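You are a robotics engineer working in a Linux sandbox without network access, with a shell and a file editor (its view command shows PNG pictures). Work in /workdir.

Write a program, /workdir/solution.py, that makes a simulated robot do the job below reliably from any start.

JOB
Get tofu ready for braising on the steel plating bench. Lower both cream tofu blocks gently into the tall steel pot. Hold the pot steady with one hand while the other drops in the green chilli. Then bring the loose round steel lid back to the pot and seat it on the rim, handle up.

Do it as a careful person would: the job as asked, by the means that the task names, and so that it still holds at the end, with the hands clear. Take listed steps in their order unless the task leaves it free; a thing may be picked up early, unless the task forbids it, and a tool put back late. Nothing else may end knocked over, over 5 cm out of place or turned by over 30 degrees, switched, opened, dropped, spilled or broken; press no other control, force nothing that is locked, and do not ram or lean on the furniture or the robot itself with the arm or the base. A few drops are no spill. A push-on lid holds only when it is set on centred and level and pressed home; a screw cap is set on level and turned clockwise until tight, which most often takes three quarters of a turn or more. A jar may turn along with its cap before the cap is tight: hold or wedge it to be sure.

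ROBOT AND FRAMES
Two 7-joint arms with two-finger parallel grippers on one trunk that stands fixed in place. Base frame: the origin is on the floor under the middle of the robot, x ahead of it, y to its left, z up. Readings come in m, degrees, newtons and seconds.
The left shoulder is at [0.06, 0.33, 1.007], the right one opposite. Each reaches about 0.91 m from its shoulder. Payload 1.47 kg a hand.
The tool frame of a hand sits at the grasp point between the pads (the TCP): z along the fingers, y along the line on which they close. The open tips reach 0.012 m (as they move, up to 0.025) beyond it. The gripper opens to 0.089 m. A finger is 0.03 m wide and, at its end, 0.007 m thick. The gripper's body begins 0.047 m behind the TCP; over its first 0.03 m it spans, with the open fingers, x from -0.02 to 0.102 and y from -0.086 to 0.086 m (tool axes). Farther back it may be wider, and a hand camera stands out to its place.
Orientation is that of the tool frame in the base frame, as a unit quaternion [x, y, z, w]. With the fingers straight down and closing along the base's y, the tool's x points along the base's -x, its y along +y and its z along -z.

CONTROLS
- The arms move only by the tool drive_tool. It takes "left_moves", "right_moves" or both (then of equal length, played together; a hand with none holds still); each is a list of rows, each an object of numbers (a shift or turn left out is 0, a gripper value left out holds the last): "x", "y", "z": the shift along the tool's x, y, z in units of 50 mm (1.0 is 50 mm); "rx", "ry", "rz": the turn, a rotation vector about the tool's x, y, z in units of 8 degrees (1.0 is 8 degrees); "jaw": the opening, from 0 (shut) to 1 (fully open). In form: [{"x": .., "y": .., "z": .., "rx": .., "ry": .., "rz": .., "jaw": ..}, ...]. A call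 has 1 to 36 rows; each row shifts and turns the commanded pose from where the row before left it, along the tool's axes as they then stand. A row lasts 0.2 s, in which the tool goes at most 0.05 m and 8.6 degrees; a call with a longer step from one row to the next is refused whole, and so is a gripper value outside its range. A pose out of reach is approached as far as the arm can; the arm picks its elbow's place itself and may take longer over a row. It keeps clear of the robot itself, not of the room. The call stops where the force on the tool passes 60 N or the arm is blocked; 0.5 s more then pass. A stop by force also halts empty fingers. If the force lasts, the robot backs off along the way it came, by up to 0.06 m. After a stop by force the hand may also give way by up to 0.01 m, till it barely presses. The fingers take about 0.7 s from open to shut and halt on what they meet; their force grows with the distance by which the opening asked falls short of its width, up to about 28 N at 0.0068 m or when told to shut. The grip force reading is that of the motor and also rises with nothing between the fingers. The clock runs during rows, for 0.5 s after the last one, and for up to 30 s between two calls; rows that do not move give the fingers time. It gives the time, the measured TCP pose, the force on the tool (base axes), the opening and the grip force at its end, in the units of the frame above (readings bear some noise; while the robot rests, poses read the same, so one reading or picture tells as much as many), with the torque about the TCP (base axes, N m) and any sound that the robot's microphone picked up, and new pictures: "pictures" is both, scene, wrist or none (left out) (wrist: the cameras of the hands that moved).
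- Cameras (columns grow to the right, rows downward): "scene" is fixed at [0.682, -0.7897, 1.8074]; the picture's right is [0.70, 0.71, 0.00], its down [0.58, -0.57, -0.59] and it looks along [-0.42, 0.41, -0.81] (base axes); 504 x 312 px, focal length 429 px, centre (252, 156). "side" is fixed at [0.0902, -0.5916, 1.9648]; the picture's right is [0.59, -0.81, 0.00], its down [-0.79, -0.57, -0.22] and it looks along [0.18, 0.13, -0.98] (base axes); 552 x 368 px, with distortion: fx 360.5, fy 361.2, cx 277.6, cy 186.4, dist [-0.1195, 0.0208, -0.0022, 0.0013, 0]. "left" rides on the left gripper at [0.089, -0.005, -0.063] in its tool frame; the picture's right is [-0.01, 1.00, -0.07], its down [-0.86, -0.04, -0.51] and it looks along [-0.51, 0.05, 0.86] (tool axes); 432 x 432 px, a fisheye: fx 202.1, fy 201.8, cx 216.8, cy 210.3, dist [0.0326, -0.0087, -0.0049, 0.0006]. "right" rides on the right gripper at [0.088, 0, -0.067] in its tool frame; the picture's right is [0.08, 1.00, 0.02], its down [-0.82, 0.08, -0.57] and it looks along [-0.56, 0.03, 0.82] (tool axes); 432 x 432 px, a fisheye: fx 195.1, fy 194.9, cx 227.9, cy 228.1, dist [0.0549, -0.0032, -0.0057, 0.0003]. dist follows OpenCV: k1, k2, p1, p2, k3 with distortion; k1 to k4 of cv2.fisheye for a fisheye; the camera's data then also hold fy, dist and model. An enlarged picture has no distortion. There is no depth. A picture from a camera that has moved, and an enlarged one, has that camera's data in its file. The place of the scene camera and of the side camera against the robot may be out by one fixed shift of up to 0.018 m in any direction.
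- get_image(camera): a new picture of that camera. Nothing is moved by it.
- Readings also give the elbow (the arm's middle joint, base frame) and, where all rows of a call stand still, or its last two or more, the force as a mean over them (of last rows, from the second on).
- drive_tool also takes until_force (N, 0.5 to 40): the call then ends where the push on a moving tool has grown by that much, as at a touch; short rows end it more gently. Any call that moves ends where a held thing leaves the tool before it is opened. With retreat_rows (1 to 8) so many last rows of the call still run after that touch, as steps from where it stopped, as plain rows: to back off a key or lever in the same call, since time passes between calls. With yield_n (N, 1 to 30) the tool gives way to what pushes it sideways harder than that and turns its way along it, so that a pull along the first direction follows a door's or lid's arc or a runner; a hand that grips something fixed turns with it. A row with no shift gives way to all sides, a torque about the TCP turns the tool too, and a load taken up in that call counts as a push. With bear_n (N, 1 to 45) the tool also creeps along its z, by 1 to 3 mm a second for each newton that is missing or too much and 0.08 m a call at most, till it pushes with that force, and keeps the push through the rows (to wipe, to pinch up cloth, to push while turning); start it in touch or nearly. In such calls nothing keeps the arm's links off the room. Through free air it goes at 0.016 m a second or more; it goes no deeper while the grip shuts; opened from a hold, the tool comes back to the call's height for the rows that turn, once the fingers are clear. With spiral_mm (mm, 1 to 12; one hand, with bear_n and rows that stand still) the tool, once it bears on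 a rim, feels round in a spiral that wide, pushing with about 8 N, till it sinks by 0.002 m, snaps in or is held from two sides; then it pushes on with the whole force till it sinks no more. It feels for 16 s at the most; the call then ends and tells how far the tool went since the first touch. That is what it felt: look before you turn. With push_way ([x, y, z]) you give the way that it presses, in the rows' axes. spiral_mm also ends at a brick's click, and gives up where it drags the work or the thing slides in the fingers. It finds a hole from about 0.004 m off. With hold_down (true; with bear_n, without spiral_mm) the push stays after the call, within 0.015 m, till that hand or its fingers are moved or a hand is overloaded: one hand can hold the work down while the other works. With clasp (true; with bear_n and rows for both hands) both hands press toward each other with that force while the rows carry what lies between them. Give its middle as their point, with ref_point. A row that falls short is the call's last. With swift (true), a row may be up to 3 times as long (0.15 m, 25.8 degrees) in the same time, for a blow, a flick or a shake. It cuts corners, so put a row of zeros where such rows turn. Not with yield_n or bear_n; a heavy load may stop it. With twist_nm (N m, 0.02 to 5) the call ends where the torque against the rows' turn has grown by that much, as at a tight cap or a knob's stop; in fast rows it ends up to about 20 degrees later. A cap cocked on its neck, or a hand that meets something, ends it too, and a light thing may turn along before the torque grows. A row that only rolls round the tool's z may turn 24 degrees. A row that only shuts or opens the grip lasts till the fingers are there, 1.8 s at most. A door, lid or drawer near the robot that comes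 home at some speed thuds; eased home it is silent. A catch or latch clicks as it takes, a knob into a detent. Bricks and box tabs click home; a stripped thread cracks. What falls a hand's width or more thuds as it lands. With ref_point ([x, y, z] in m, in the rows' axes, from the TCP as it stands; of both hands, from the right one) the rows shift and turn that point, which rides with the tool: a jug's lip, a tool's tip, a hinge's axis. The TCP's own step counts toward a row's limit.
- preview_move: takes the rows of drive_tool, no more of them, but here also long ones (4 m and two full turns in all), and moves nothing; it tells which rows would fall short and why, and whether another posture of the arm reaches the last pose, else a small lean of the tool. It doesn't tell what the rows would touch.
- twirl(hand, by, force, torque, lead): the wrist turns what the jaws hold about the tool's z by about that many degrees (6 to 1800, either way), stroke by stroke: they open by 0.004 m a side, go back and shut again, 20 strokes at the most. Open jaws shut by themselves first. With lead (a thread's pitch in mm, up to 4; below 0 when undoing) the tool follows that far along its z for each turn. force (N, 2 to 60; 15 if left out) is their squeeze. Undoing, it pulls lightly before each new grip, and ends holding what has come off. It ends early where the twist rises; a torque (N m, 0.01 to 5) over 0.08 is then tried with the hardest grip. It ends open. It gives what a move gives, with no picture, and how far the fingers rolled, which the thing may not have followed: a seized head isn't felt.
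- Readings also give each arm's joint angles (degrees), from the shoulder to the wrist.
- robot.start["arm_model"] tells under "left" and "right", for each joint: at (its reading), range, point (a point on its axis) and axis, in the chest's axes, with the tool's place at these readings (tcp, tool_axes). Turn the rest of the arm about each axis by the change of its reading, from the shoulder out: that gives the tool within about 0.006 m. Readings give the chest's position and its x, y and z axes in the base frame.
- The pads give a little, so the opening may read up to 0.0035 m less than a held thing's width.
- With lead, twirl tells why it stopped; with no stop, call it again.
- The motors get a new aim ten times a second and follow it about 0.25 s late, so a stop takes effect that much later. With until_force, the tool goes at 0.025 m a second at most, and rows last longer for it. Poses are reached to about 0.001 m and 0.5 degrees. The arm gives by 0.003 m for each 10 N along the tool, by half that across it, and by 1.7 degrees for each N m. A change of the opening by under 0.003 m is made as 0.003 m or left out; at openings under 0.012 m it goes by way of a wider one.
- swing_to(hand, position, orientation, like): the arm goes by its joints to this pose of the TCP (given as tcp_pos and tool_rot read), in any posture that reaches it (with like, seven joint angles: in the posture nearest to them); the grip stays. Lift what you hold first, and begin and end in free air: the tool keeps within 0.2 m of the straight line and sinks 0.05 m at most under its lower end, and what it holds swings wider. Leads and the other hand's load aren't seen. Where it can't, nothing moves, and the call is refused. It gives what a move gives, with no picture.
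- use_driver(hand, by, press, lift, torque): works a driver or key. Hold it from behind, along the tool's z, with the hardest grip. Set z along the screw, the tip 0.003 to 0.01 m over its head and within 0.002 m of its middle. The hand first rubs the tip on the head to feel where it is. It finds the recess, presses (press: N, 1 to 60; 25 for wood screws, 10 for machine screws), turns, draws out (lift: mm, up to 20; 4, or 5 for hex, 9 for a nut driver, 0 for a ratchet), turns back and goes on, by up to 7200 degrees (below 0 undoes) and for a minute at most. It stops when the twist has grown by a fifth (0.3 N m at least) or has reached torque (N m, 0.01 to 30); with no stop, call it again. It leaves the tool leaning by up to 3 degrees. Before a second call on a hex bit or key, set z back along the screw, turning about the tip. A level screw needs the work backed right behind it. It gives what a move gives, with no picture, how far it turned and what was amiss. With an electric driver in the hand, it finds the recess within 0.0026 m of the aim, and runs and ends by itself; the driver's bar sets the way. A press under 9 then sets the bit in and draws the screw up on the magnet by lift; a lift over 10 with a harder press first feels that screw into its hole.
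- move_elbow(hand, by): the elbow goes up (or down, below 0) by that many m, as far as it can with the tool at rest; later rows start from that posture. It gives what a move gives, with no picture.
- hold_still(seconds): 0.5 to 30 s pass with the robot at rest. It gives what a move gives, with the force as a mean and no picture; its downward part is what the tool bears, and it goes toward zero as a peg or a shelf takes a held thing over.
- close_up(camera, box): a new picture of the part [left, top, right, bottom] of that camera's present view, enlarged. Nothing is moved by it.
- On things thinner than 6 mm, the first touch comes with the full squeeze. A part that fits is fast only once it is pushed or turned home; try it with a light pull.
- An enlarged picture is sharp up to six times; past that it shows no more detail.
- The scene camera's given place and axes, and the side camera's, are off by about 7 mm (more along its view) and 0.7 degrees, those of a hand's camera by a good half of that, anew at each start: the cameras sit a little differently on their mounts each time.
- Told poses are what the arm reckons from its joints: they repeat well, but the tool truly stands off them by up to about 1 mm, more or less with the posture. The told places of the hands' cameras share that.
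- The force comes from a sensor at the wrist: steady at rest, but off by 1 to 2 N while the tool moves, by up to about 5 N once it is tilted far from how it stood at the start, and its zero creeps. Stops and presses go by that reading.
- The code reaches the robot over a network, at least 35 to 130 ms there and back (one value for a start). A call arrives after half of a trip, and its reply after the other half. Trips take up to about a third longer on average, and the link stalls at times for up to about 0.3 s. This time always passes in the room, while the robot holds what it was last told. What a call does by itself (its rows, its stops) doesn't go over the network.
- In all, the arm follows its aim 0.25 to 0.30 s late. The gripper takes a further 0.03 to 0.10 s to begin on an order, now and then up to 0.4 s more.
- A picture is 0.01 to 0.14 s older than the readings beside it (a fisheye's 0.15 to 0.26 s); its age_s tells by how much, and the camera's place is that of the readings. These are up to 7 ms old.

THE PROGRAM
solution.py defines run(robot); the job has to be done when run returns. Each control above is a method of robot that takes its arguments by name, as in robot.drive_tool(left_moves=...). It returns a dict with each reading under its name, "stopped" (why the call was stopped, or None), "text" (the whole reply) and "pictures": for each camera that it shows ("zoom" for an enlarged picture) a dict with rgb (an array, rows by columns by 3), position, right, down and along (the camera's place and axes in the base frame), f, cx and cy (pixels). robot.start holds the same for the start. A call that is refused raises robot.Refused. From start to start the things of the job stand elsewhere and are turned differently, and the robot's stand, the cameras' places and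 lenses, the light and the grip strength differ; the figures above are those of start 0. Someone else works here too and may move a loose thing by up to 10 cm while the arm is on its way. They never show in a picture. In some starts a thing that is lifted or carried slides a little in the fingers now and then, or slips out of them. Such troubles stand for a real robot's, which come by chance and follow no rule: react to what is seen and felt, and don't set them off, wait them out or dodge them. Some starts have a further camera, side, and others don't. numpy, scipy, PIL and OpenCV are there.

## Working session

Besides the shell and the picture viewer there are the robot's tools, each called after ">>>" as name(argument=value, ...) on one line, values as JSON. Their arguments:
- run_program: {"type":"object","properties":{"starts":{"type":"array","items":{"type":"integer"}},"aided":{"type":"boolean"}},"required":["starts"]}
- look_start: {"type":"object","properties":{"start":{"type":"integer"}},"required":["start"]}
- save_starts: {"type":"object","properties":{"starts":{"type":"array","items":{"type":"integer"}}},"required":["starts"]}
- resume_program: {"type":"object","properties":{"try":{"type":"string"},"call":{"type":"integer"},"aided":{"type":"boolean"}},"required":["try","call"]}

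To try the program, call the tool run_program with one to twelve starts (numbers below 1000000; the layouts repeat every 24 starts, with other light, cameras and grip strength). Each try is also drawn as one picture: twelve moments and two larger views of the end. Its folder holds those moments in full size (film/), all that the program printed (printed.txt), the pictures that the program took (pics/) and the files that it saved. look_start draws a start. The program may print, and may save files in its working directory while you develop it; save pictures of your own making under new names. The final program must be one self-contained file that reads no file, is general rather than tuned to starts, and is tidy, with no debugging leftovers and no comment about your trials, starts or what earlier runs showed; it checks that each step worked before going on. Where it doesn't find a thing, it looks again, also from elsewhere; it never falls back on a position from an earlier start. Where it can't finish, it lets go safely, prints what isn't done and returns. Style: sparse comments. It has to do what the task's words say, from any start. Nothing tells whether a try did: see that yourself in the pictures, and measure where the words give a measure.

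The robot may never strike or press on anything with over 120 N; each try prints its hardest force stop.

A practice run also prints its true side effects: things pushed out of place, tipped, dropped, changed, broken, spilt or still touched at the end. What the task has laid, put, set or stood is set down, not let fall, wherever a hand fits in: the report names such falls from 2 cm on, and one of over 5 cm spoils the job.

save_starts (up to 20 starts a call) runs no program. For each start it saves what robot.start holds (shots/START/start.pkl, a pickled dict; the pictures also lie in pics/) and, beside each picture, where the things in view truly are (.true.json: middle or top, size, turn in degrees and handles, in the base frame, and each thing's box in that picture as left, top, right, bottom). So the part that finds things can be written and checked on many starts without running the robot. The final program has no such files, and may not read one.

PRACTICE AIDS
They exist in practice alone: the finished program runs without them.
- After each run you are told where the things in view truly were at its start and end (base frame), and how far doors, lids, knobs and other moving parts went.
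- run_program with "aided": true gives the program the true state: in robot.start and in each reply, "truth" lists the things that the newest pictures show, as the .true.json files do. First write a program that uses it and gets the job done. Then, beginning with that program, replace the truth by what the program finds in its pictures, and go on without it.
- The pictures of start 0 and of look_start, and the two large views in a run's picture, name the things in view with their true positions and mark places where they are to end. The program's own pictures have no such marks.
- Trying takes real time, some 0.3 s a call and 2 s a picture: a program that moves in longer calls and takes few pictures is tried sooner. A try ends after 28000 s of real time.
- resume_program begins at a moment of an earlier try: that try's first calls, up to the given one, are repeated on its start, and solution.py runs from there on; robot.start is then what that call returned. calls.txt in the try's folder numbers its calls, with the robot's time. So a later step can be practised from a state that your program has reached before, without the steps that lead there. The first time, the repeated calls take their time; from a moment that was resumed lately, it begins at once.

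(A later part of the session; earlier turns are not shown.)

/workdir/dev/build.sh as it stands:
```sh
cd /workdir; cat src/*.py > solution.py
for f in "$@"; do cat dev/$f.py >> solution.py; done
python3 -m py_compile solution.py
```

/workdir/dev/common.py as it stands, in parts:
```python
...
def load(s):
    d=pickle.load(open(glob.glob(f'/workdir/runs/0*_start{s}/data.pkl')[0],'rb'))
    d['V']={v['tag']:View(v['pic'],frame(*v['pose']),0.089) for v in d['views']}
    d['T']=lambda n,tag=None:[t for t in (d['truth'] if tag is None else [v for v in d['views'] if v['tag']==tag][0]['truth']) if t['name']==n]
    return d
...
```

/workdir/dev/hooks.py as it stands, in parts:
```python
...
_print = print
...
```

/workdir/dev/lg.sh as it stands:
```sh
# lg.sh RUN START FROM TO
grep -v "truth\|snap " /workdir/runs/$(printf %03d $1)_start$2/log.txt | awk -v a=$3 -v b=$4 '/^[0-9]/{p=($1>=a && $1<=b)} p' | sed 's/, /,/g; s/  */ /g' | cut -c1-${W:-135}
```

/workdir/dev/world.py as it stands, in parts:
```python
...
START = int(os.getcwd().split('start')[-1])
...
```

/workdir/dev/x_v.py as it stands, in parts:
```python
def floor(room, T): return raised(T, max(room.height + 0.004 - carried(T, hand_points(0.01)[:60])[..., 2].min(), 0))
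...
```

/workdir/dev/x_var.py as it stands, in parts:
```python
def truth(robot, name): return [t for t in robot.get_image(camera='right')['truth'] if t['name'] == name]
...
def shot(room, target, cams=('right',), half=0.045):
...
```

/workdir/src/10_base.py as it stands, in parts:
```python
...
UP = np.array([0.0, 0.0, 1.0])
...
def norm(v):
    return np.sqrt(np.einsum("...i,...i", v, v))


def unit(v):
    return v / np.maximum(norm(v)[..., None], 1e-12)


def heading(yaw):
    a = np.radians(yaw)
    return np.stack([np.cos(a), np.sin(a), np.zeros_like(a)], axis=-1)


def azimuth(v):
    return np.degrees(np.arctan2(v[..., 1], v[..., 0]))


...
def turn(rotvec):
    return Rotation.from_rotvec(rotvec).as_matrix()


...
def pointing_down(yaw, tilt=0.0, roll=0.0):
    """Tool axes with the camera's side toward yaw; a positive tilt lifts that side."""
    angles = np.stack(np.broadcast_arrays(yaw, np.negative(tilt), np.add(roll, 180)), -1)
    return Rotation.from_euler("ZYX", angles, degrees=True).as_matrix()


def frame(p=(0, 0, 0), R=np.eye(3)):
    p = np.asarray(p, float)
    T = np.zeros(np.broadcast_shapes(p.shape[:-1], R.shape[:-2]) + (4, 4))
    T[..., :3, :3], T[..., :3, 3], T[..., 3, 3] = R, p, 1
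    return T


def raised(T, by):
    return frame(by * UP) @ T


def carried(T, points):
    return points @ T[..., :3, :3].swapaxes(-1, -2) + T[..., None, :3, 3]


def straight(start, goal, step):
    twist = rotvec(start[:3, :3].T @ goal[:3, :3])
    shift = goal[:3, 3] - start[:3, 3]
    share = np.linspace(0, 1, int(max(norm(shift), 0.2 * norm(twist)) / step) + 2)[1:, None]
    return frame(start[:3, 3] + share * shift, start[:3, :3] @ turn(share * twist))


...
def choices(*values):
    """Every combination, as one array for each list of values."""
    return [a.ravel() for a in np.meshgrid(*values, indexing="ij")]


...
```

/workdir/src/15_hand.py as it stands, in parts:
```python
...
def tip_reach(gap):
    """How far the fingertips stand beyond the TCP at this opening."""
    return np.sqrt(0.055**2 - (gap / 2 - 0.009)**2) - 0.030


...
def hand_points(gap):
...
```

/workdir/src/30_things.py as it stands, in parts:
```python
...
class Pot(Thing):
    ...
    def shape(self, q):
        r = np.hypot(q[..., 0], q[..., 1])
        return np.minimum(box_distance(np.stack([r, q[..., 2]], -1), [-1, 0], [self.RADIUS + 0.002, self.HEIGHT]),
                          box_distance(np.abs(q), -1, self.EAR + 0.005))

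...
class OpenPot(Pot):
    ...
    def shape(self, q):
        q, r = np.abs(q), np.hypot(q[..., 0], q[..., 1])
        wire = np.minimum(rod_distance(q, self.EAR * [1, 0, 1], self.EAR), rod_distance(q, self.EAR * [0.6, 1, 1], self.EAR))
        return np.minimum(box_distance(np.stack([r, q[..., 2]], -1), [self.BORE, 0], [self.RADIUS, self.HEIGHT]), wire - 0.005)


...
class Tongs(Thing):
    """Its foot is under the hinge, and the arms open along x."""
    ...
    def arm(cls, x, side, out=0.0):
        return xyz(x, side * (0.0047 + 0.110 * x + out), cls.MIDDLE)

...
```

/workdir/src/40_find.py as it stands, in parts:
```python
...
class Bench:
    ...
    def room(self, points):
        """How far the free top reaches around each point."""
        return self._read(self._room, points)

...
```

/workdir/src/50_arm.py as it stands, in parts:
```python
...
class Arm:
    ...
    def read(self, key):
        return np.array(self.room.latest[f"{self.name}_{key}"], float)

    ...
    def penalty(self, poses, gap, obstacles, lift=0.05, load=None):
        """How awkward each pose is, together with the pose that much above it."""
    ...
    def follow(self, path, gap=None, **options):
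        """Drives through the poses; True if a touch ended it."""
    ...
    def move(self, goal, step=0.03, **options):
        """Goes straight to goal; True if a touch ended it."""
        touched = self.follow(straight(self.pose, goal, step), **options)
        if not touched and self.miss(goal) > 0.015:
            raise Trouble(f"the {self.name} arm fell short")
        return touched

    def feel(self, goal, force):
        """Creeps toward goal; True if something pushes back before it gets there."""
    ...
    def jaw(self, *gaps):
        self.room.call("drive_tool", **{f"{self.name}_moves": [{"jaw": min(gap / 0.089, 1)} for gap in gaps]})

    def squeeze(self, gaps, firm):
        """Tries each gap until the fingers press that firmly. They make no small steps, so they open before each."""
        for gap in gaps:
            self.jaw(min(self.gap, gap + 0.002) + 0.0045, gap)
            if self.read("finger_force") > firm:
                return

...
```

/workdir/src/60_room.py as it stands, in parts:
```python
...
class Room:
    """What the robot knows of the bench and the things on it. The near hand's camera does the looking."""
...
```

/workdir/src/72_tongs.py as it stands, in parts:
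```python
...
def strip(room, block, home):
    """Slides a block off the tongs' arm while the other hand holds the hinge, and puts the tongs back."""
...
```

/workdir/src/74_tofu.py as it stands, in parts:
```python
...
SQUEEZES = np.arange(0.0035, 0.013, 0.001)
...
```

```bash
cd /workdir; W=150 bash dev/lg.sh 48 142 10 40; grep truth runs/048_start142/log.txt | cut -c1-250; echo; W=170 bash dev/lg.sh 48 132 10 40
```

```text
10 27s move r[0.4743,-0.0338,0.9115] F[-0.2,-0.2,-2.6] g4.1/26.0 q[-3,28,28,96,24,78,-122] 
11 32s travel l[0.4342,0.0983,0.9378] F[0.0,-0.3,1.0] g54.7/0.2 q[7,23,-8,120,69,101,-36] 
12 36s feel/move l[0.4114,0.042,0.9321] F[-0.1,-0.1,0.8] g54.7/0.0 q[11,21,-4,125,75,95,-36] 
13 37s jaw l[0.4115,0.0421,0.9323] F[-0.1,-0.3,1.3] g18.0/28.2 q[11,21,-4,125,75,95,-36] 
14 38s push_off/jaw r[0.4744,-0.0338,0.9117] F[0.0,-0.3,-0.4] g10.0/0.2 q[-3,28,28,96,24,78,-122] 
15 40s push_off/move r[0.4686,-0.0295,0.895] F[0.2,-0.3,-0.3] g10.0/0.0 q[-2,29,28,99,24,76,-122] 
16 43s push_off/move r[0.5163,-0.0728,0.8693] F[-6.0,5.2,4.0] g10.9/2.6 q[-4,37,25,90,20,79,-126] 
17 45s push_off/move r[0.5402,-0.0974,0.8715] F[-1.5,2.2,-0.7] g10.4/0.9 q[-5,40,24,84,18,83,-126] 
18 46s push_off/move r[0.5456,-0.1016,0.8592] F[0.3,0.4,0.7] g10.0/0.5 q[-5,42,24,83,17,83,-126] 
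19 47s push_off/move r[0.5561,-0.1106,0.8597] F[-2.0,2.2,0.5] g10.4/0.7 q[-5,44,23,79,16,85,-127] 
20 48s push_off/move r[0.5736,-0.1269,0.8582] F[0.1,0.3,-0.8] g10.0/0.1 q[-6,47,23,74,15,87,-127] 
21 50s push_off/move r[0.5721,-0.1258,0.8588] F[0.4,-0.2,-0.7] g10.0/0.0 q[-6,46,23,75,16,87,-127] 
22 51s push_off/jaw r[0.5721,-0.1256,0.8588] F[0.3,-0.2,-0.6] g36.0/0.1 q[-6,46,23,75,16,87,-127] 
23 58s regrip/feel/move r[0.4751,-0.0356,0.9098] F[0.7,-1.0,-1.6] g36.0/0.1 q[-3,29,29,97,23,78,-121] 
24 59s regrip/feel/move r[0.4727,-0.0331,0.9113] F[0.7,-1.2,-1.7] g36.0/0.1 q[-3,28,29,97,23,78,-121] 
25 60s regrip/jaw r[0.4729,-0.0329,0.9121] F[0.7,-0.4,-1.0] g4.1/26.2 q[-3,28,29,97,23,78,-121] 
26 62s withdraw/jaw l[0.4111,0.042,0.9318] F[0.0,-0.1,0.8] g55.3/0.0 q[11,21,-4,125,75,95,-36] 
27 63s withdraw/move l[0.4337,0.0979,0.9383] F[-0.2,-0.2,0.9] g55.3/0.1 q[6,22,-7,121,69,100,-36] 
28 68s withdraw/park/travel l[0.3302,0.3291,1.2474] F[0.6,0.3,-0.4] g55.3/0.2 q[0,-28,0,95,0,112,10] 
29 69s lift/move r[0.4717,-0.033,0.9574] F[-0.1,-0.4,-2.4] g4.1/25.7 q[-4,25,30,94,24,83,-119] 
30 75s set_down/travel r[0.7196,-0.1835,0.8949] F[-0.1,-0.3,-1.8] g4.1/26.2 q[7,30,5,93,-1,35,-5] 
31 78s set_down/feel/move r[0.719,-0.1832,0.8584] F[0.1,-0.2,-0.4] g4.1/26.4 q[7,33,5,95,-1,31,-4] TOUCH
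32 79s set_down/feel/move r[0.7192,-0.1831,0.8585] F[0.0,-0.4,-1.1] g4.1/26.3 q[7,33,5,95,-1,30,-4] TOUCH
33 80s set_down/feel/move r[0.7193,-0.1833,0.8578] F[-0.6,-0.3,0.3] g4.1/25.5 q[7,33,5,95,-1,30,-4] TOUCH
34 82s set_down/let_go/jaw r[0.7193,-0.1833,0.8578] F[0.0,-0.4,-0.3] g21.9/0.1 q[7,33,5,95,-1,30,-4] 
35 83s set_down/let_go/move r[0.7196,-0.183,0.9187] F[-0.2,-0.5,-0.7] g21.9/0.0 q[7,29,5,92,-1,38,-4] 
36 86s travel r[0.5022,-0.2738,1.0387] F[-0.1,-0.4,-0.4] g21.9/0.1 q[5,-17,3,127,-4,55,20] 
cpu 1.510759878

10 27s move r[0.4931,-0.0904,0.9112] F[-0.1,-0.3,-1.9] g3.9/25.8 q[-4,12,20,116,36,61,-113] 
11 32s travel l[0.5309,0.0281,0.9194] F[0.5,-0.1,-0.7] g55.0/0.1 q[8,66,1,52,62,122,-22] 
12 36s feel/move l[0.4821,-0.013,0.9154] F[0.8,0.2,-0.3] g55.0/0.0 q[15,55,-1,71,63,115,-29] 
13 37s jaw l[0.4825,-0.0133,0.915] F[0.8,0.3,0.0] g17.9/28.3 q[15,55,-1,71,63,115,-28] 
14 38s push_off/jaw r[0.493,-0.0906,0.9108] F[-0.1,-0.6,0.1] g10.1/0.0 q[-4,12,20,116,36,61,-113] 
15 40s push_off/move r[0.4906,-0.0848,0.8923] F[-0.2,-0.4,0.3] g10.1/0.1 q[-3,14,20,118,37,58,-114] 
16 44s push_off/move r[0.5164,-0.1612,0.872] F[-8.1,21.2,12.8] g11.3/3.3 q[-9,18,16,115,33,62,-122] 
17 46s push_off/move r[0.523,-0.1831,0.8752] F[-15.1,38.9,15.9] g11.3/3.8 q[-11,19,15,113,32,65,-123] 
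18 47s push_off/move r[0.5227,-0.1811,0.876] F[-4.3,8.5,5.3] g10.9/2.6 q[-11,19,16,112,32,65,-124] the force on the tool passed its limit at 66 N (the readings are from a
19 49s push_off/move r[0.5299,-0.1975,0.8714] F[-19.0,41.3,25.5] g11.3/3.0 q[-12,20,15,111,31,66,-125] 
20 50s push_off/move r[0.529,-0.1945,0.8728] F[-4.5,8.2,6.0] g10.9/2.0 q[-12,20,15,110,31,67,-125] the force on the tool passed its limit at 65 N (the readings are from a
21 53s push_off/move r[0.5355,-0.2133,0.87] F[-20.7,46.1,25.4] g11.3/4.0 q[-13,22,15,109,30,68,-127] 
22 54s push_off/jaw r[0.5334,-0.2154,0.869] F[-28.1,41.9,26.8] g32.8/0.0 q[-13,21,14,109,30,68,-127] 
23 61s regrip/feel/move r[0.5197,-0.1463,0.8925] F[-0.1,-0.6,0.3] g35.9/0.0 q[-8,15,17,115,34,61,-116] TOUCH
24 65s regrip/feel/move r[0.5331,-0.2145,0.9087] F[-0.4,2.3,1.1] g36.3/0.1 q[-14,18,14,107,30,73,-125] 
25 73s regrip/feel/move r[0.4934,-0.0905,0.9492] F[-0.1,-0.9,0.2] g35.9/0.1 q[-5,9,21,114,35,66,-110] 
26 74s regrip/feel/move r[0.4937,-0.0904,0.936] F[-0.1,-0.6,0.4] g36.3/0.6 q[-5,10,21,115,35,64,-111] TOUCH
27 76s regrip/feel/move r[0.4937,-0.0904,0.935] F[-0.1,-0.7,0.5] g36.3/0.1 q[-5,10,21,115,35,64,-111] TOUCH
28 77s regrip/feel/move r[0.4938,-0.0902,0.934] F[-0.2,-0.4,0.6] g35.9/0.1 q[-5,10,21,115,35,64,-111] TOUCH
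29 78s regrip/feel/move r[0.4931,-0.0905,0.9331] F[-0.4,-1.2,0.9] g35.9/0.1 q[-5,10,21,115,36,63,-112] TOUCH
30 79s regrip/feel/move r[0.4931,-0.0905,0.9326] F[0.0,-0.7,0.6] g36.3/0.1 q[-5,10,21,115,36,63,-111] TOUCH
31 80s regrip/feel/move r[0.4932,-0.0909,0.9314] F[-0.3,-0.8,0.9] g35.9/0.0 q[-5,10,21,116,36,63,-112] TOUCH
32 81s regrip/feel/move r[0.4933,-0.0905,0.9302] F[0.1,-1.0,0.8] g36.3/0.1 q[-5,10,21,116,36,63,-112] TOUCH
33 82s regrip/feel/move r[0.4927,-0.0904,0.93] F[-0.3,-0.6,0.8] g36.3/0.0 q[-5,10,21,116,36,63,-112] TOUCH
34 83s regrip/feel/move r[0.4933,-0.0902,0.9288] F[-0.3,-0.8,0.5] g35.9/0.0 q[-5,10,21,116,36,63,-112] TOUCH
35 84s regrip/feel/move r[0.4933,-0.0904,0.9279] F[-0.2,-0.9,0.6] g35.9/0.1 q[-5,10,21,116,36,63,-112] TOUCH
36 88s feel/move l[0.4824,-0.0161,0.8703] F[0.7,0.2,1.7] g20.7/27.7 q[14,62,0,67,62,114,-35] TOUCH
37 89s feel/move l[0.4823,-0.0147,0.8665] F[0.8,-2.6,4.2] g22.6/28.1 q[14,62,0,67,62,114,-33] 
38 93s travel r[0.4479,-0.1953,1.0439] F[0.1,0.0,0.0] g35.9/0.0 q[-27,-33,40,131,21,61,0] 
cpu 1.651934572
```

View /workdir/runs/048_start142/film.png

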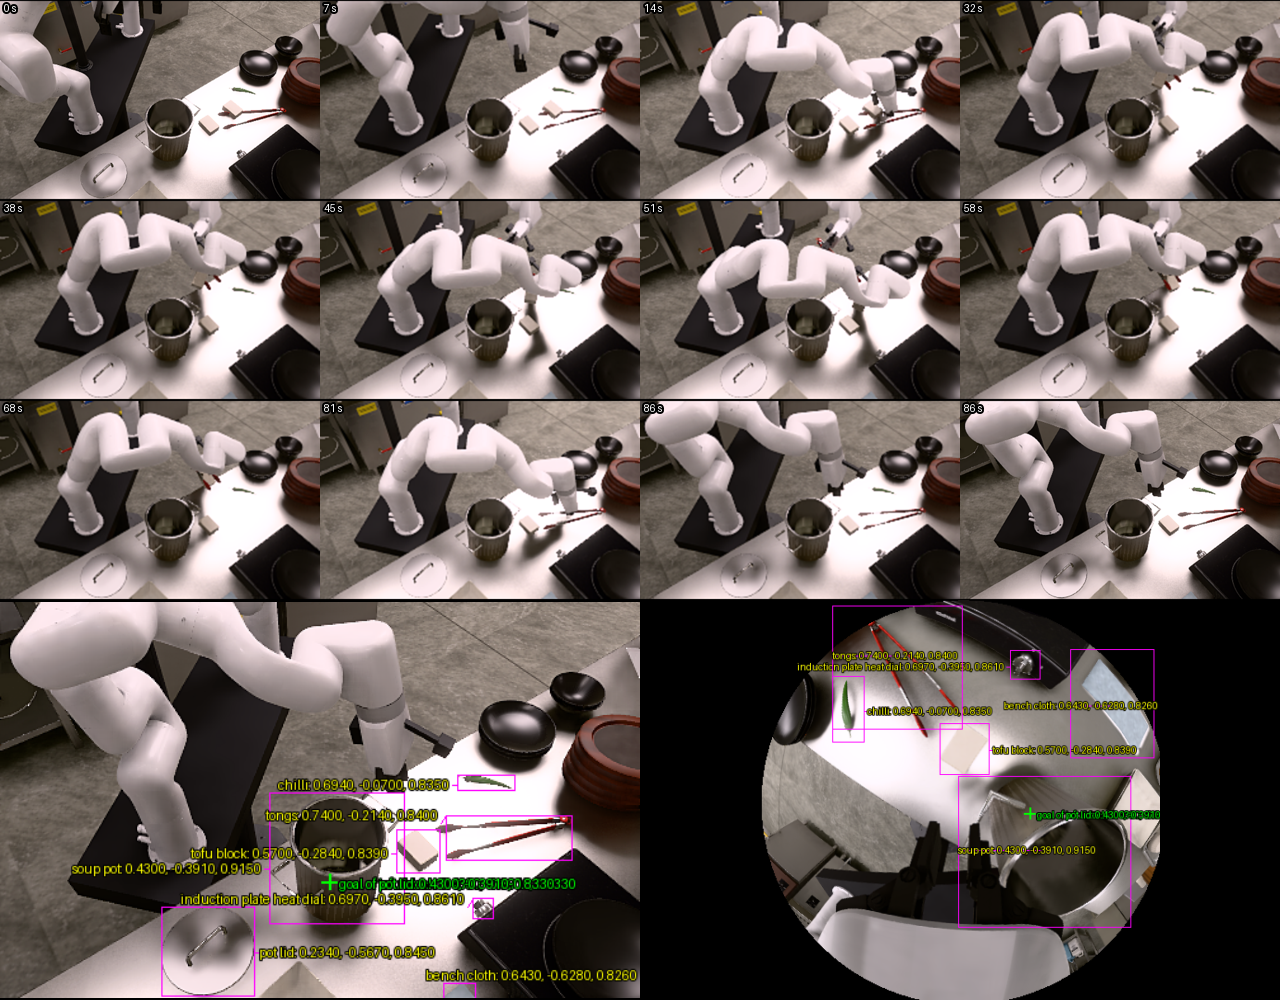

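```bash
cd /workdir
python3 - <<'E'
import cv2,glob,numpy as np
F=sorted(glob.glob('runs/048_*/strip.png')); L=[]
for f in F:
    im=cv2.resize(cv2.imread(f),(180,180)); cv2.putText(im,f.split('start')[1][:3],(3,14),0,0.5,(0,0,255),1); L.append(im)
cv2.imwrite('v/a.png',np.hstack(L))
E
for s in 120 121 123 124 125 128 132 133 134 137 139 142; do echo $s $(grep -m1 skewer runs/048_start$s/log.txt) $(grep -m1 push_off/jaw runs/048_start$s/log.txt | cut -c1-3); done; W=110 bash dev/lg.sh 48 133 14 30; head -16 runs/048_start133/calls.txt | tail -4
```

```text
120 skewer [ 0.0114 -1. 0.194 ]
121 skewer [ 0.015 -1. 0.164] 13
123 skewer [ 0.015 -1. 0.194]
124 skewer [ 0.015 -1. 0.216] 14
125 skewer [0.0124 1. 0.228 ]
128 skewer [0.01 1. 0.236] 14
132 skewer [ 0.014 -1. 0.166] 14
133 skewer [ 0.015 -1. 0.22 ] 13
134 skewer [ 0.015 -1. 0.208] 14
137 skewer [ 0.0136 -1. 0.178 ] 13
139 skewer [ 0.0096 -1. 0.232 ] 13
142 skewer [ 0.015 -1. 0.168] 14
14 41s push_off/move r[0.5035,-0.0741,0.8777] F[-0.1,1.2,0.3] g10.1/0.0 q[4,8,15,131,64,37,-110] 
15 44s push_off/move r[0.4927,-0.1146,0.8619] F[1.9,12.0,7.1] g10.1/0.2 q[1,7,13,135,66,40,-117] 
16 45s push_off/move r[0.488,-0.1409,0.8649] F[3.1,17.2,6.9] g11.5/3.7 q[0,4,11,136,64,43,-118] 
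17 47s push_off/move r[0.4862,-0.1529,0.8537] F[3.9,19.0,13.5] g11.9/5.4 q[-1,5,10,137,65,43,-121] 
18 48s push_off/move r[0.4819,-0.1718,0.8489] F[4.7,18.4,10.9] g12.3/6.2 q[-2,5,9,138,64,44,-123] 
19 50s push_off/move r[0.4763,-0.1932,0.8479] F[3.2,15.2,8.6] g11.9/6.3 q[-4,4,7,139,62,46,-123] 
20 50s push_off/move r[0.4771,-0.1942,0.847] F[2.3,10.1,4.4] g12.3/6.7 q[-4,4,7,139,62,46,-123] 
21 53s push_off/jaw r[0.4781,-0.1903,0.8492] F[0.5,6.3,3.3] g36.0/0.1 q[-4,4,7,139,62,46,-123] 
22 60s regrip/feel/move r[0.5017,-0.0907,0.8894] F[-0.2,0.9,0.0] g36.4/0.0 q[3,5,14,132,63,40,-109] 
23 61s regrip/jaw r[0.501,-0.0898,0.8893] F[-2.3,1.9,-0.1] g4.6/25.5 q[3,5,14,132,63,40,-110] 
24 62s withdraw/jaw l[0.5331,0.036,0.9244] F[-0.7,0.2,-0.4] g55.3/0.0 q[160,-49,-123,144,0,-73,30] 
25 64s withdraw/move l[0.4842,0.0688,0.9353] F[-0.5,-0.5,-0.7] g55.3/0.1 q[154,-44,-119,156,0,-79,32] 
26 69s withdraw/park/travel l[0.3318,0.3292,1.2469] F[-0.5,0.2,-0.2] g55.3/0.1 q[3,-27,-1,95,-1,112,11] 
27 71s lift/move r[0.5014,-0.0912,0.9349] F[0.1,1.0,-1.4] g3.8/26.4 q[3,0,13,131,58,44,-102] 
28 75s set_down/travel r[0.7026,-0.1732,0.887] F[-0.3,0.2,-0.2] g3.8/25.7 q[9,28,5,98,-10,33,18] 
29 78s set_down/feel/move r[0.703,-0.1741,0.8474] F[-2.6,-0.6,2.8] g3.8/25.8 q[10,32,4,99,-12,29,20] TOUCH
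30 79s set_down/let_go/jaw r[0.7029,-0.1741,0.8473] F[-0.3,0.2,1.0] g22.0/0.0 q[10,32,4,99,-12,28,20] 
13 40.0 s drive_tool
14 41.2 s drive_tool
15 43.6 s drive_tool
16 45.4 s drive_tool
```

View /workdir/v/a.png

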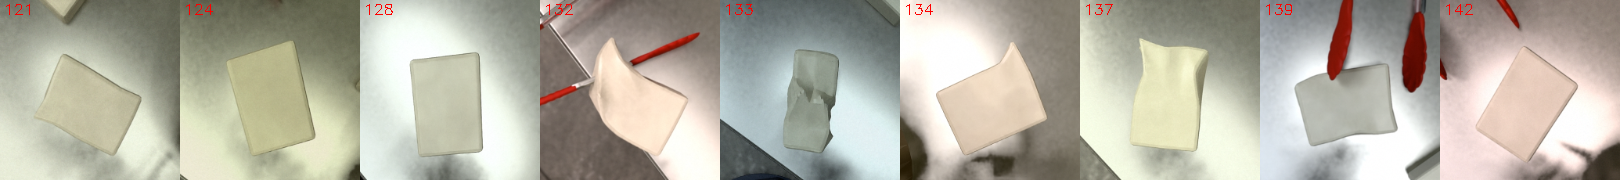

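```bash
cd /workdir; cat > dev/x_v.py <<'E'

def floor(room, T): return raised(T, max(room.height + 0.004 - carried(T, hand_points(0.01)[:60])[..., 2].min(), 0))
def report(*a): pass
def variant(room, hold, end):
    near, far = room.near, room.far; room.height = room.height or 0.818
    along = unit((end - hold)[:3, 3]); F = []; down = unit(-UP + along * along[2])
    def note():
        t = min(truth(room.robot, 'tofu block'), key=lambda t: norm(np.array(t['centre']) - end[:3, 3]), default=dict(centre=[0,0,0])); d = t['centre'] - end[:3, 3]
        F.append('%.0f:%s%s' % (1000 * (0.292 + (near.pose - end)[:3, 3] @ along), (near.read('ft_force') @ np.c_[-along, -down]).round().astype(int).tolist(), tuple(int(v) for v in (292 + 1000 * d @ along, 1000 * d @ hold[:3, 1], 1000 * d @ down))))
    def at(x, d): return floor(room, frame((x - 0.292) * along + d / 1000 * down) @ end)
    near.jaw(0.012)
    near.move(frame(-0.045 * down) @ hold); near.move(at(0.34, -50)); note()
    shot(room, end[:3, 3] - 0.08 * along + 0.012 * end[:3, 2], ('right',), 0.07)
    near.move(at(0.34, 8))
    for x in (0.31, 0.3, 0.29, 0.28, 0.27, 0.26, 0.25, 0.24, 0.23, 0.22):
        near.move(at(x, 8), 0.005, until_force=30); note()
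        if x in (0.28, 0.26, 0.24, 0.22): shot(room, end[:3, 3] - 0.08 * along + 0.012 * end[:3, 2], ('right',), 0.07)
    near.jaw(0.02); near.move(at(0.3, 0), 0.01); note(); shot(room, end[:3, 3] - 0.08 * along + 0.012 * end[:3, 2], ('right',), 0.07)
    _print(' '.join(F).replace(', ', ','))
E
bash dev/build.sh hooks x_var x_v
```

```text
(no output)
```

>>> resume_program(try="040_start3", call=133, aided=true)

```text
start 3: the program ran to its end; ended at 284 s after 40 calls; force stops 0; side effects: tongs was pushed out of place; tongs is still touched; tongs/arm is still touched; picture: runs/049_start3/film.png
truly, at the start (base frame, m): tofu block middle [0.557, -0.275, 0.833]; soup pot middle [0.424, -0.371, 0.908], turned 125.0 degrees; tofu block middle [0.644, -0.175, 0.833]; chilli middle [0.56, -0.065, 0.828], turned 129.0 degrees; pot lid middle [0.262, -0.527, 0.838], turned 159.0 degrees
truly, at the end (base frame, m): tofu block middle [0.437, -0.34, 0.859]; soup pot middle [0.424, -0.371, 0.908], turned 125.0 degrees; tofu block middle [0.435, -0.109, 0.866]; chilli middle [0.56, -0.065, 0.828], turned 129.0 degrees; pot lid middle [0.262, -0.527, 0.838], turned 159.0 degrees; tongs middle [0.444, -0.047, 0.891], turned -48.0 degrees; induction plate heat dial middle [0.685, -0.386, 0.855], turned to 210.0 degrees (shut 210.0, open 0.0); side plate middle [0.736, 0.073, 0.842], turned -103.0 degrees; side plate middle [0.736, 0.074, 0.853], turned 115.0 degrees; side plate middle [0.738, 0.073, 0.832], turned 110.0 degrees; induction plate middle [0.87, -0.441, 0.851], turned -131.0 degrees; bench cloth middle [0.632, -0.619, 0.82], its own corners [[0.729, -0.571, 0.819], [0.728, -0.572, 0.821], [0.594, -0.718, 0.821], [0.597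, -0.719, 0.819]], 53% lying open
truly, parts that move: induction plate heat dial turns from 210 (shut) to 0 (open) degrees: 210 at the start, 210 to 210 on the way, 210 at the end
340:[1,0](230,-8,20) 305:[0,0](230,-8,21) 296:[0,0](230,-8,21) 288:[0,0](230,-8,21) 280:[-2,0](228,-10,22) 271:[-4,1](223,-10,22) 259:[-2,1](208,-9,21) 250:[-2,0](200,-8,21) 239:[-1,1](190,-9,21) 232:[-4,0](185,-9,24) 222:[-7,0](176,-7,27) 297:[0,0](183,-8,25)
```

View /workdir/runs/049_start3/strip.png

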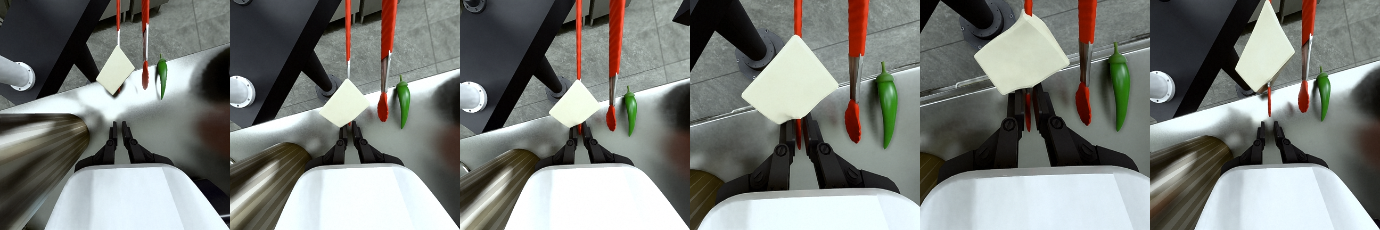

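```bash
cd /workdir
cat > dev/x_t.py <<'E'

@dataclass
class Tilted:
    thing: Thing
    pose: np.ndarray
    def distance(self, points): return self.thing.shape(carried(inv(self.pose), points))

def true_block(robot, near_to):
    t = min(truth(robot, 'tofu block'), key=lambda t: norm(np.array(t['centre']) - near_to))
    k = np.array(t['corners']); a, b = k[1] - k[0] + k[2] - k[3], k[2] - k[1] + k[3] - k[0]
    if norm(a) < norm(b): a, b = b, a
    z = unit(np.cross(a, b)); z *= np.sign(z[2]); x = unit(a)
    return frame(t['centre'], np.c_[x, np.cross(z, x), z]), t

def _run(robot):
    room = Room(robot); near, far = room.near, room.far; hold = near.pose
    w = pickle.load(open(f'/workdir/cache/world{START % 24}.pkl', 'rb'))
    near.jaw(0.02); near.move(hold @ frame(-0.05 * UP))
    tr = robot.get_image(camera='right')['truth']
    room.height = next(t['centre'][2] - 0.09 for t in tr + robot.get_image(camera='scene')['truth'] if t['name'] == 'soup pot'); room.pot = Pot(**w['pot']); room.pot.foot[2] = room.height
    t = next(t for t in tr if t['name'] == 'tongs')
    R = turn(np.radians(t['yaw']) * UP) @ turn([0, np.radians(t['tilt']), 0])
    T = frame(t['centre'] - R @ [0.135, 0, 0.015], R); side = np.sign((inv(T) @ hold)[1, 3])
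    yaw = azimuth(-hold[:3, 0]) - side * 6.3; R = turn(np.radians(yaw) * UP) @ turn([0, np.radians(t['tilt']), 0])
    T = frame(t['centre'] - R @ [0.135, 0, 0.015], R); p = (inv(T) @ hold)[:3, 3]; T = T @ frame([0, p[1] - Tongs.arm(p[0], side)[1], 0])
    A = T @ frame(Tongs.arm(0.225, side), turn(side * 0.11 * UP))
    near.move(frame(0.08 * A[:3, 0] + 0.04 * A[:3, 2]) @ near.pose)
    B, _ = true_block(robot, A[:3, 3]); rel = inv(A) @ B
    _print('block in arm frame', rel[:3, 3].round(3), np.degrees(Rotation.from_matrix(rel[:3, :3]).as_euler('zyx')).round())
    yaw, tilt, ahead = choices([0, 90, 180, 270], [-20, -10, 0, 10, 20], np.arange(-0.024, 0.025, 0.006))
    width = np.where(yaw % 180, 0.068, 0.048)
    poses = B @ frame(ahead[:, None] * heading(yaw) - 0.010 * UP - tip_reach(width)[:, None] * pointing_down(yaw, tilt)[..., 2], pointing_down(yaw, tilt))
    obst = [room.pot, far.shape(), Tilted(Tongs(), T)]
    cost = 40 * np.abs(ahead) + np.abs(tilt) / 50 + np.where(yaw % 180, near.penalty(poses, 0.076, obst), near.penalty(poses, 0.056, obst))
    k = np.argmin(cost); pose = poses[k]; _print('grip', yaw[k], tilt[k], round(ahead[k], 3), round(cost[k], 1))
    near.follow(straight(near.pose, frame(0.06 * B[:3, 2]) @ pose, 0.03), width[k] + 0.008)
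    near.feel(pose, 4); near.squeeze(width[k] - SQUEEZES - 0.001, 5)
    start = near.pose; F = []; x = 0
    def goal(x, roll, dz, yaw): return A @ frame([0, 0, dz / 1000], turn(np.radians([roll, 0, yaw]))) @ frame([x, 0, 0]) @ inv(A) @ start
    last = (0, 0, 0); shot(room, A[:3, 3], half=0.06)
    for i, way in enumerate([(0, 3, 0), (20, 3, 0), (-20, 3, 0), (10, 8, 6), (-10, 0, -6), (25, 0, 0), (-25, 8, 0), (0, 8, -8), (0, 0, 8)] * 2):
        near.follow([goal(x, *last), *straight(goal(x, *last), goal(x, *way), 0.02)])
        touched = near.feel(raised(goal(0.1, *way), 0.01), 4)
        x = (inv(A) @ near.pose @ inv(start) @ A)[0, 3]
        F.append('%.0f:%.0f' % (1000 * x, -near.read('ft_force') @ A[:3, 0]))
        if i % 4 == 0 or not touched: shot(room, A[:3, 3], half=0.06)
        if not touched: break
        x -= 0.010; last = way
    _print(' '.join(F))
E
bash dev/build.sh hooks world x_var x_t
```

```text
(no output)
```

>>> resume_program(try="040_start3", call=133, aided=true)

```text
start 3: the program ran to its end; ended at 330 s after 49 calls; force stops 0; side effects: tongs was pushed out of place; tongs is still touched; tongs/arm is still touched; picture: runs/050_start3/film.png
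truly, at the start (base frame, m): tofu block middle [0.557, -0.275, 0.833]; soup pot middle [0.424, -0.371, 0.908], turned 125.0 degrees; tofu block middle [0.644, -0.175, 0.833]; chilli middle [0.56, -0.065, 0.828], turned 129.0 degrees; pot lid middle [0.262, -0.527, 0.838], turned 159.0 degrees
truly, at the end (base frame, m): tofu block middle [0.437, -0.342, 0.859]; soup pot middle [0.424, -0.372, 0.908], turned 124.0 degrees; tofu block middle [0.456, -0.182, 0.844]; chilli middle [0.56, -0.065, 0.828], turned 129.0 degrees; pot lid middle [0.262, -0.527, 0.838], turned 159.0 degrees; tongs middle [0.442, -0.068, 0.885], turned -53.0 degrees; induction plate heat dial middle [0.685, -0.386, 0.855], turned to 210.0 degrees (shut 210.0, open 0.0); side plate middle [0.736, 0.074, 0.853], turned 115.0 degrees; side plate middle [0.736, 0.073, 0.842], turned -103.0 degrees; side plate middle [0.738, 0.073, 0.832], turned 110.0 degrees; bench cloth middle [0.632, -0.619, 0.82], its own corners [[0.729, -0.571, 0.819], [0.728, -0.572, 0.821], [0.594, -0.718, 0.821], [0.597, -0.719, 0.819]], 53% lying open; induction plate middle [0.87, -0.441, 0.851], turned -131.0 degrees; sizzle plate middle [0.885, -0.455, 0.901], turned 139.0 degrees
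truly, parts that move: induction plate heat dial turns from 210 (shut) to 0 (open) degrees: 210 at the start, 210 to 210 on the way, 210 at the end
block in arm frame [ 0.005 -0.007  0.001] [139. -19.   6.]
grip 270 -10 0.006 1.2
21:1 18:1 33:1 42:1 66:1 76:1 65:1 95:-0
```

View /workdir/runs/050_start3/strip.png

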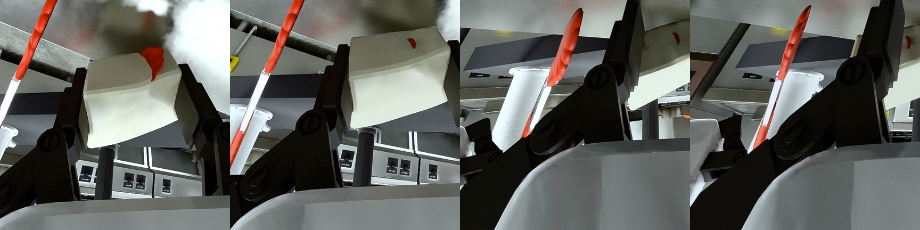

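```bash
cd /workdir; W=150 bash dev/lg.sh 50 3 5 50 | sed 's/ q\[.*\]//'
```

```text
5 276s move r[0.4718,-0.1486,0.8638] F[0.0,0.2,0.1] g76.3/0.1 
6 277s jaw r[0.472,-0.1486,0.8641] F[0.2,-0.2,0.5] g61.9/4.2 
7 278s jaw r[0.4712,-0.1488,0.8644] F[0.6,0.1,0.4] g62.3/3.4 
8 280s jaw r[0.4713,-0.1489,0.8645] F[0.6,0.1,0.4] g61.2/4.0 
9 282s jaw r[0.4716,-0.1491,0.8646] F[0.5,0.0,0.3] g61.6/3.3 
10 284s jaw r[0.4717,-0.1493,0.8647] F[0.7,0.2,0.3] g60.9/3.0 
11 285s jaw r[0.471,-0.1494,0.8638] F[0.5,0.2,0.4] g57.0/5.8 
12 286s run r[0.4717,-0.1504,0.8669] F[0.0,0.3,-0.8] g57.0/5.0 
13 288s move r[0.4796,-0.1602,0.8625] F[-0.3,1.4,0.0] g57.0/6.1 TOUCH
14 289s move r[0.4806,-0.1624,0.8614] F[0.2,1.7,-0.6] g57.0/6.1 TOUCH
15 290s move r[0.4816,-0.164,0.8609] F[-0.2,1.6,-0.4] g57.0/5.6 TOUCH
16 292s move r[0.483,-0.1653,0.8601] F[-0.5,2.0,-0.1] g57.0/5.3 TOUCH
17 293s move r[0.4831,-0.1665,0.8602] F[-0.1,2.0,-0.6] g57.0/5.7 TOUCH
18 295s run r[0.474,-0.1612,0.8617] F[-0.1,-1.5,0.4] g57.0/6.4 
19 296s move r[0.4769,-0.1645,0.86] F[-1.0,0.5,0.3] g56.7/5.4 TOUCH
20 297s move r[0.4777,-0.1656,0.8593] F[-0.3,1.1,0.5] g57.0/5.2 TOUCH
21 299s run r[0.4796,-0.1537,0.8633] F[0.5,0.5,-1.0] g56.7/4.9 
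22 301s move r[0.4825,-0.1583,0.861] F[0.0,0.9,-1.0] g56.7/5.0 TOUCH
23 302s move r[0.4856,-0.1626,0.8598] F[0.7,0.2,-1.1] g56.7/4.8 TOUCH
24 304s move r[0.4895,-0.1687,0.8577] F[0.4,0.9,-0.8] g56.3/4.0 TOUCH
25 305s move r[0.4916,-0.1711,0.8573] F[0.2,1.5,-0.6] g56.3/3.1 TOUCH
26 306s move r[0.4931,-0.1739,0.8559] F[-0.1,1.6,0.2] g56.0/2.9 TOUCH
27 308s run r[0.4856,-0.1695,0.8632] F[-0.3,-2.8,1.3] g56.3/3.9 
28 310s move r[0.4986,-0.1823,0.8567] F[-0.3,1.3,0.3] g55.6/1.6 TOUCH
29 312s run r[0.4853,-0.1745,0.852] F[1.8,0.5,0.5] g56.0/2.5 
30 314s move r[0.4907,-0.1852,0.8489] F[0.4,1.4,0.5] g56.0/1.5 TOUCH
31 316s move r[0.5016,-0.2055,0.8447] F[0.3,-0.3,1.2] g58.8/0.0 TOUCH
32 317s move r[0.5017,-0.2051,0.8445] F[0.6,-0.2,2.6] g58.8/0.2 TOUCH
33 320s run r[0.4953,-0.1974,0.842] F[0.6,-2.0,4.1] g60.5/1.6 
34 322s move r[0.5076,-0.2106,0.8375] F[0.8,0.1,2.9] g60.5/0.1 TOUCH
35 324s run r[0.5121,-0.1962,0.8475] F[0.9,1.9,8.0] g59.5/1.7 
36 326s move r[0.5131,-0.198,0.8481] F[-0.1,-0.3,3.0] g58.8/0.3 TOUCH
37 327s run r[0.4938,-0.1974,0.8494] F[0.1,0.0,0.1] g58.8/0.1 
38 330s move r[0.5123,-0.2354,0.844] F[-0.1,0.0,-0.2] g58.8/0.0 
cpu 1.031815149
```

```bash
cd /workdir; python3 - <<'E'
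import cv2,glob,numpy as np
F=sorted(glob.glob('runs/050_start3/pics/*right.png'))[-4:]
cv2.imwrite('v/a.png',np.hstack([cv2.resize(cv2.imread(f),(380,380)) for f in F]))
E
```

```text
(no output)
```

View /workdir/v/a.png

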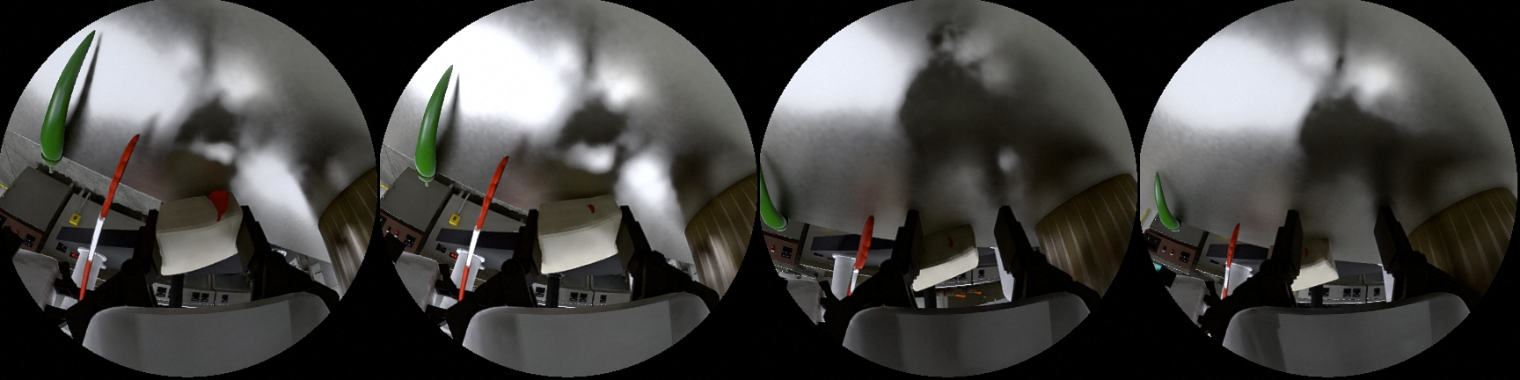

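```bash
cd /workdir
cat > dev/x_v.py <<'E'

def floor(room, T): return raised(T, max(room.height + 0.004 - carried(T, hand_points(0.01)[:60])[..., 2].min(), 0))
def variant(room, hold, end):
    near, far = room.near, room.far; room.height = room.height or 0.818
    along = unit((end - hold)[:3, 3]); F = []; down = unit(-UP + along * along[2])
    def note(): F.append('%.0f:%s/%.0f' % (1000 * (0.292 + (near.pose - end)[:3, 3] @ along), (near.read('ft_force') @ np.c_[-along, hold[:3, 1], -down]).round().astype(int).tolist(), 1000 * near.gap))
    near.jaw(0.020)
    near.move(frame(0.015 * down) @ hold)
    for x in (0.19, 0.2, 0.21, 0.22, 0.23, 0.24, 0.25, 0.26, 0.275, 0.292):
        near.move(floor(room, frame((x - 0.292) * along + 0.015 * down) @ end), 0.006); note()
        if x in (0.2, 0.21, 0.22, 0.23, 0.25, 0.292): shot(room, end[:3, 3] - 0.06 * along + 0.012 * end[:3, 2], ('right',))
    _print(' '.join(F).replace(', ', ','))
E
bash dev/build.sh hooks x_var x_v
```

```text
(no output)
```

>>> resume_program(try="040_start3", call=133, aided=true)

```text
start 3: the program ran to its end; ended at 282 s after 30 calls; force stops 0; side effects: tongs was pushed out of place; tongs is still touched; tongs/arm is still touched; picture: runs/051_start3/film.png
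truly, at the start (base frame, m): tofu block middle [0.557, -0.275, 0.833]; soup pot middle [0.424, -0.371, 0.908], turned 125.0 degrees; tofu block middle [0.644, -0.175, 0.833]; chilli middle [0.56, -0.065, 0.828], turned 129.0 degrees; pot lid middle [0.262, -0.527, 0.838], turned 159.0 degrees
truly, at the end (base frame, m): tofu block middle [0.437, -0.34, 0.859]; soup pot middle [0.424, -0.371, 0.908], turned 125.0 degrees; tofu block middle [0.485, -0.173, 0.841]; chilli middle [0.56, -0.065, 0.828], turned 129.0 degrees; pot lid middle [0.262, -0.527, 0.838], turned 159.0 degrees; tongs middle [0.444, -0.047, 0.891], turned -48.0 degrees; induction plate heat dial middle [0.685, -0.386, 0.855], turned to 210.0 degrees (shut 210.0, open 0.0); side plate middle [0.736, 0.074, 0.853], turned 115.0 degrees; side plate middle [0.736, 0.073, 0.842], turned -103.0 degrees; side plate middle [0.738, 0.073, 0.832], turned 110.0 degrees; induction plate middle [0.87, -0.441, 0.851], turned -131.0 degrees; sizzle plate middle [0.885, -0.455, 0.901], turned 139.0 degrees; bench cloth middle [0.632, -0.619, 0.82], its own corners [[0.729, -0.571, 0.819], [0.728, -0.572, 0.821], [0.594, -0.718, 0.821], [0.597, -0.719, 0.819]], 53% lying open
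truly, parts that move: induction plate heat dial turns from 210 (shut) to 0 (open) degrees: 210 at the start, 210 to 210 on the way, 210 at the end
189:[3,0,0]/20 198:[6,-1,1]/20 207:[11,-1,2]/21 217:[16,1,2]/21 229:[17,0,1]/21 240:[16,0,2]/21 248:[19,1,3]/21 263:[13,1,3]/22 270:[16,0,2]/22 284:[20,1,0]/22
landed -0.025 -0.005 sides [84. 49. 64. 67.] top 0.874
```

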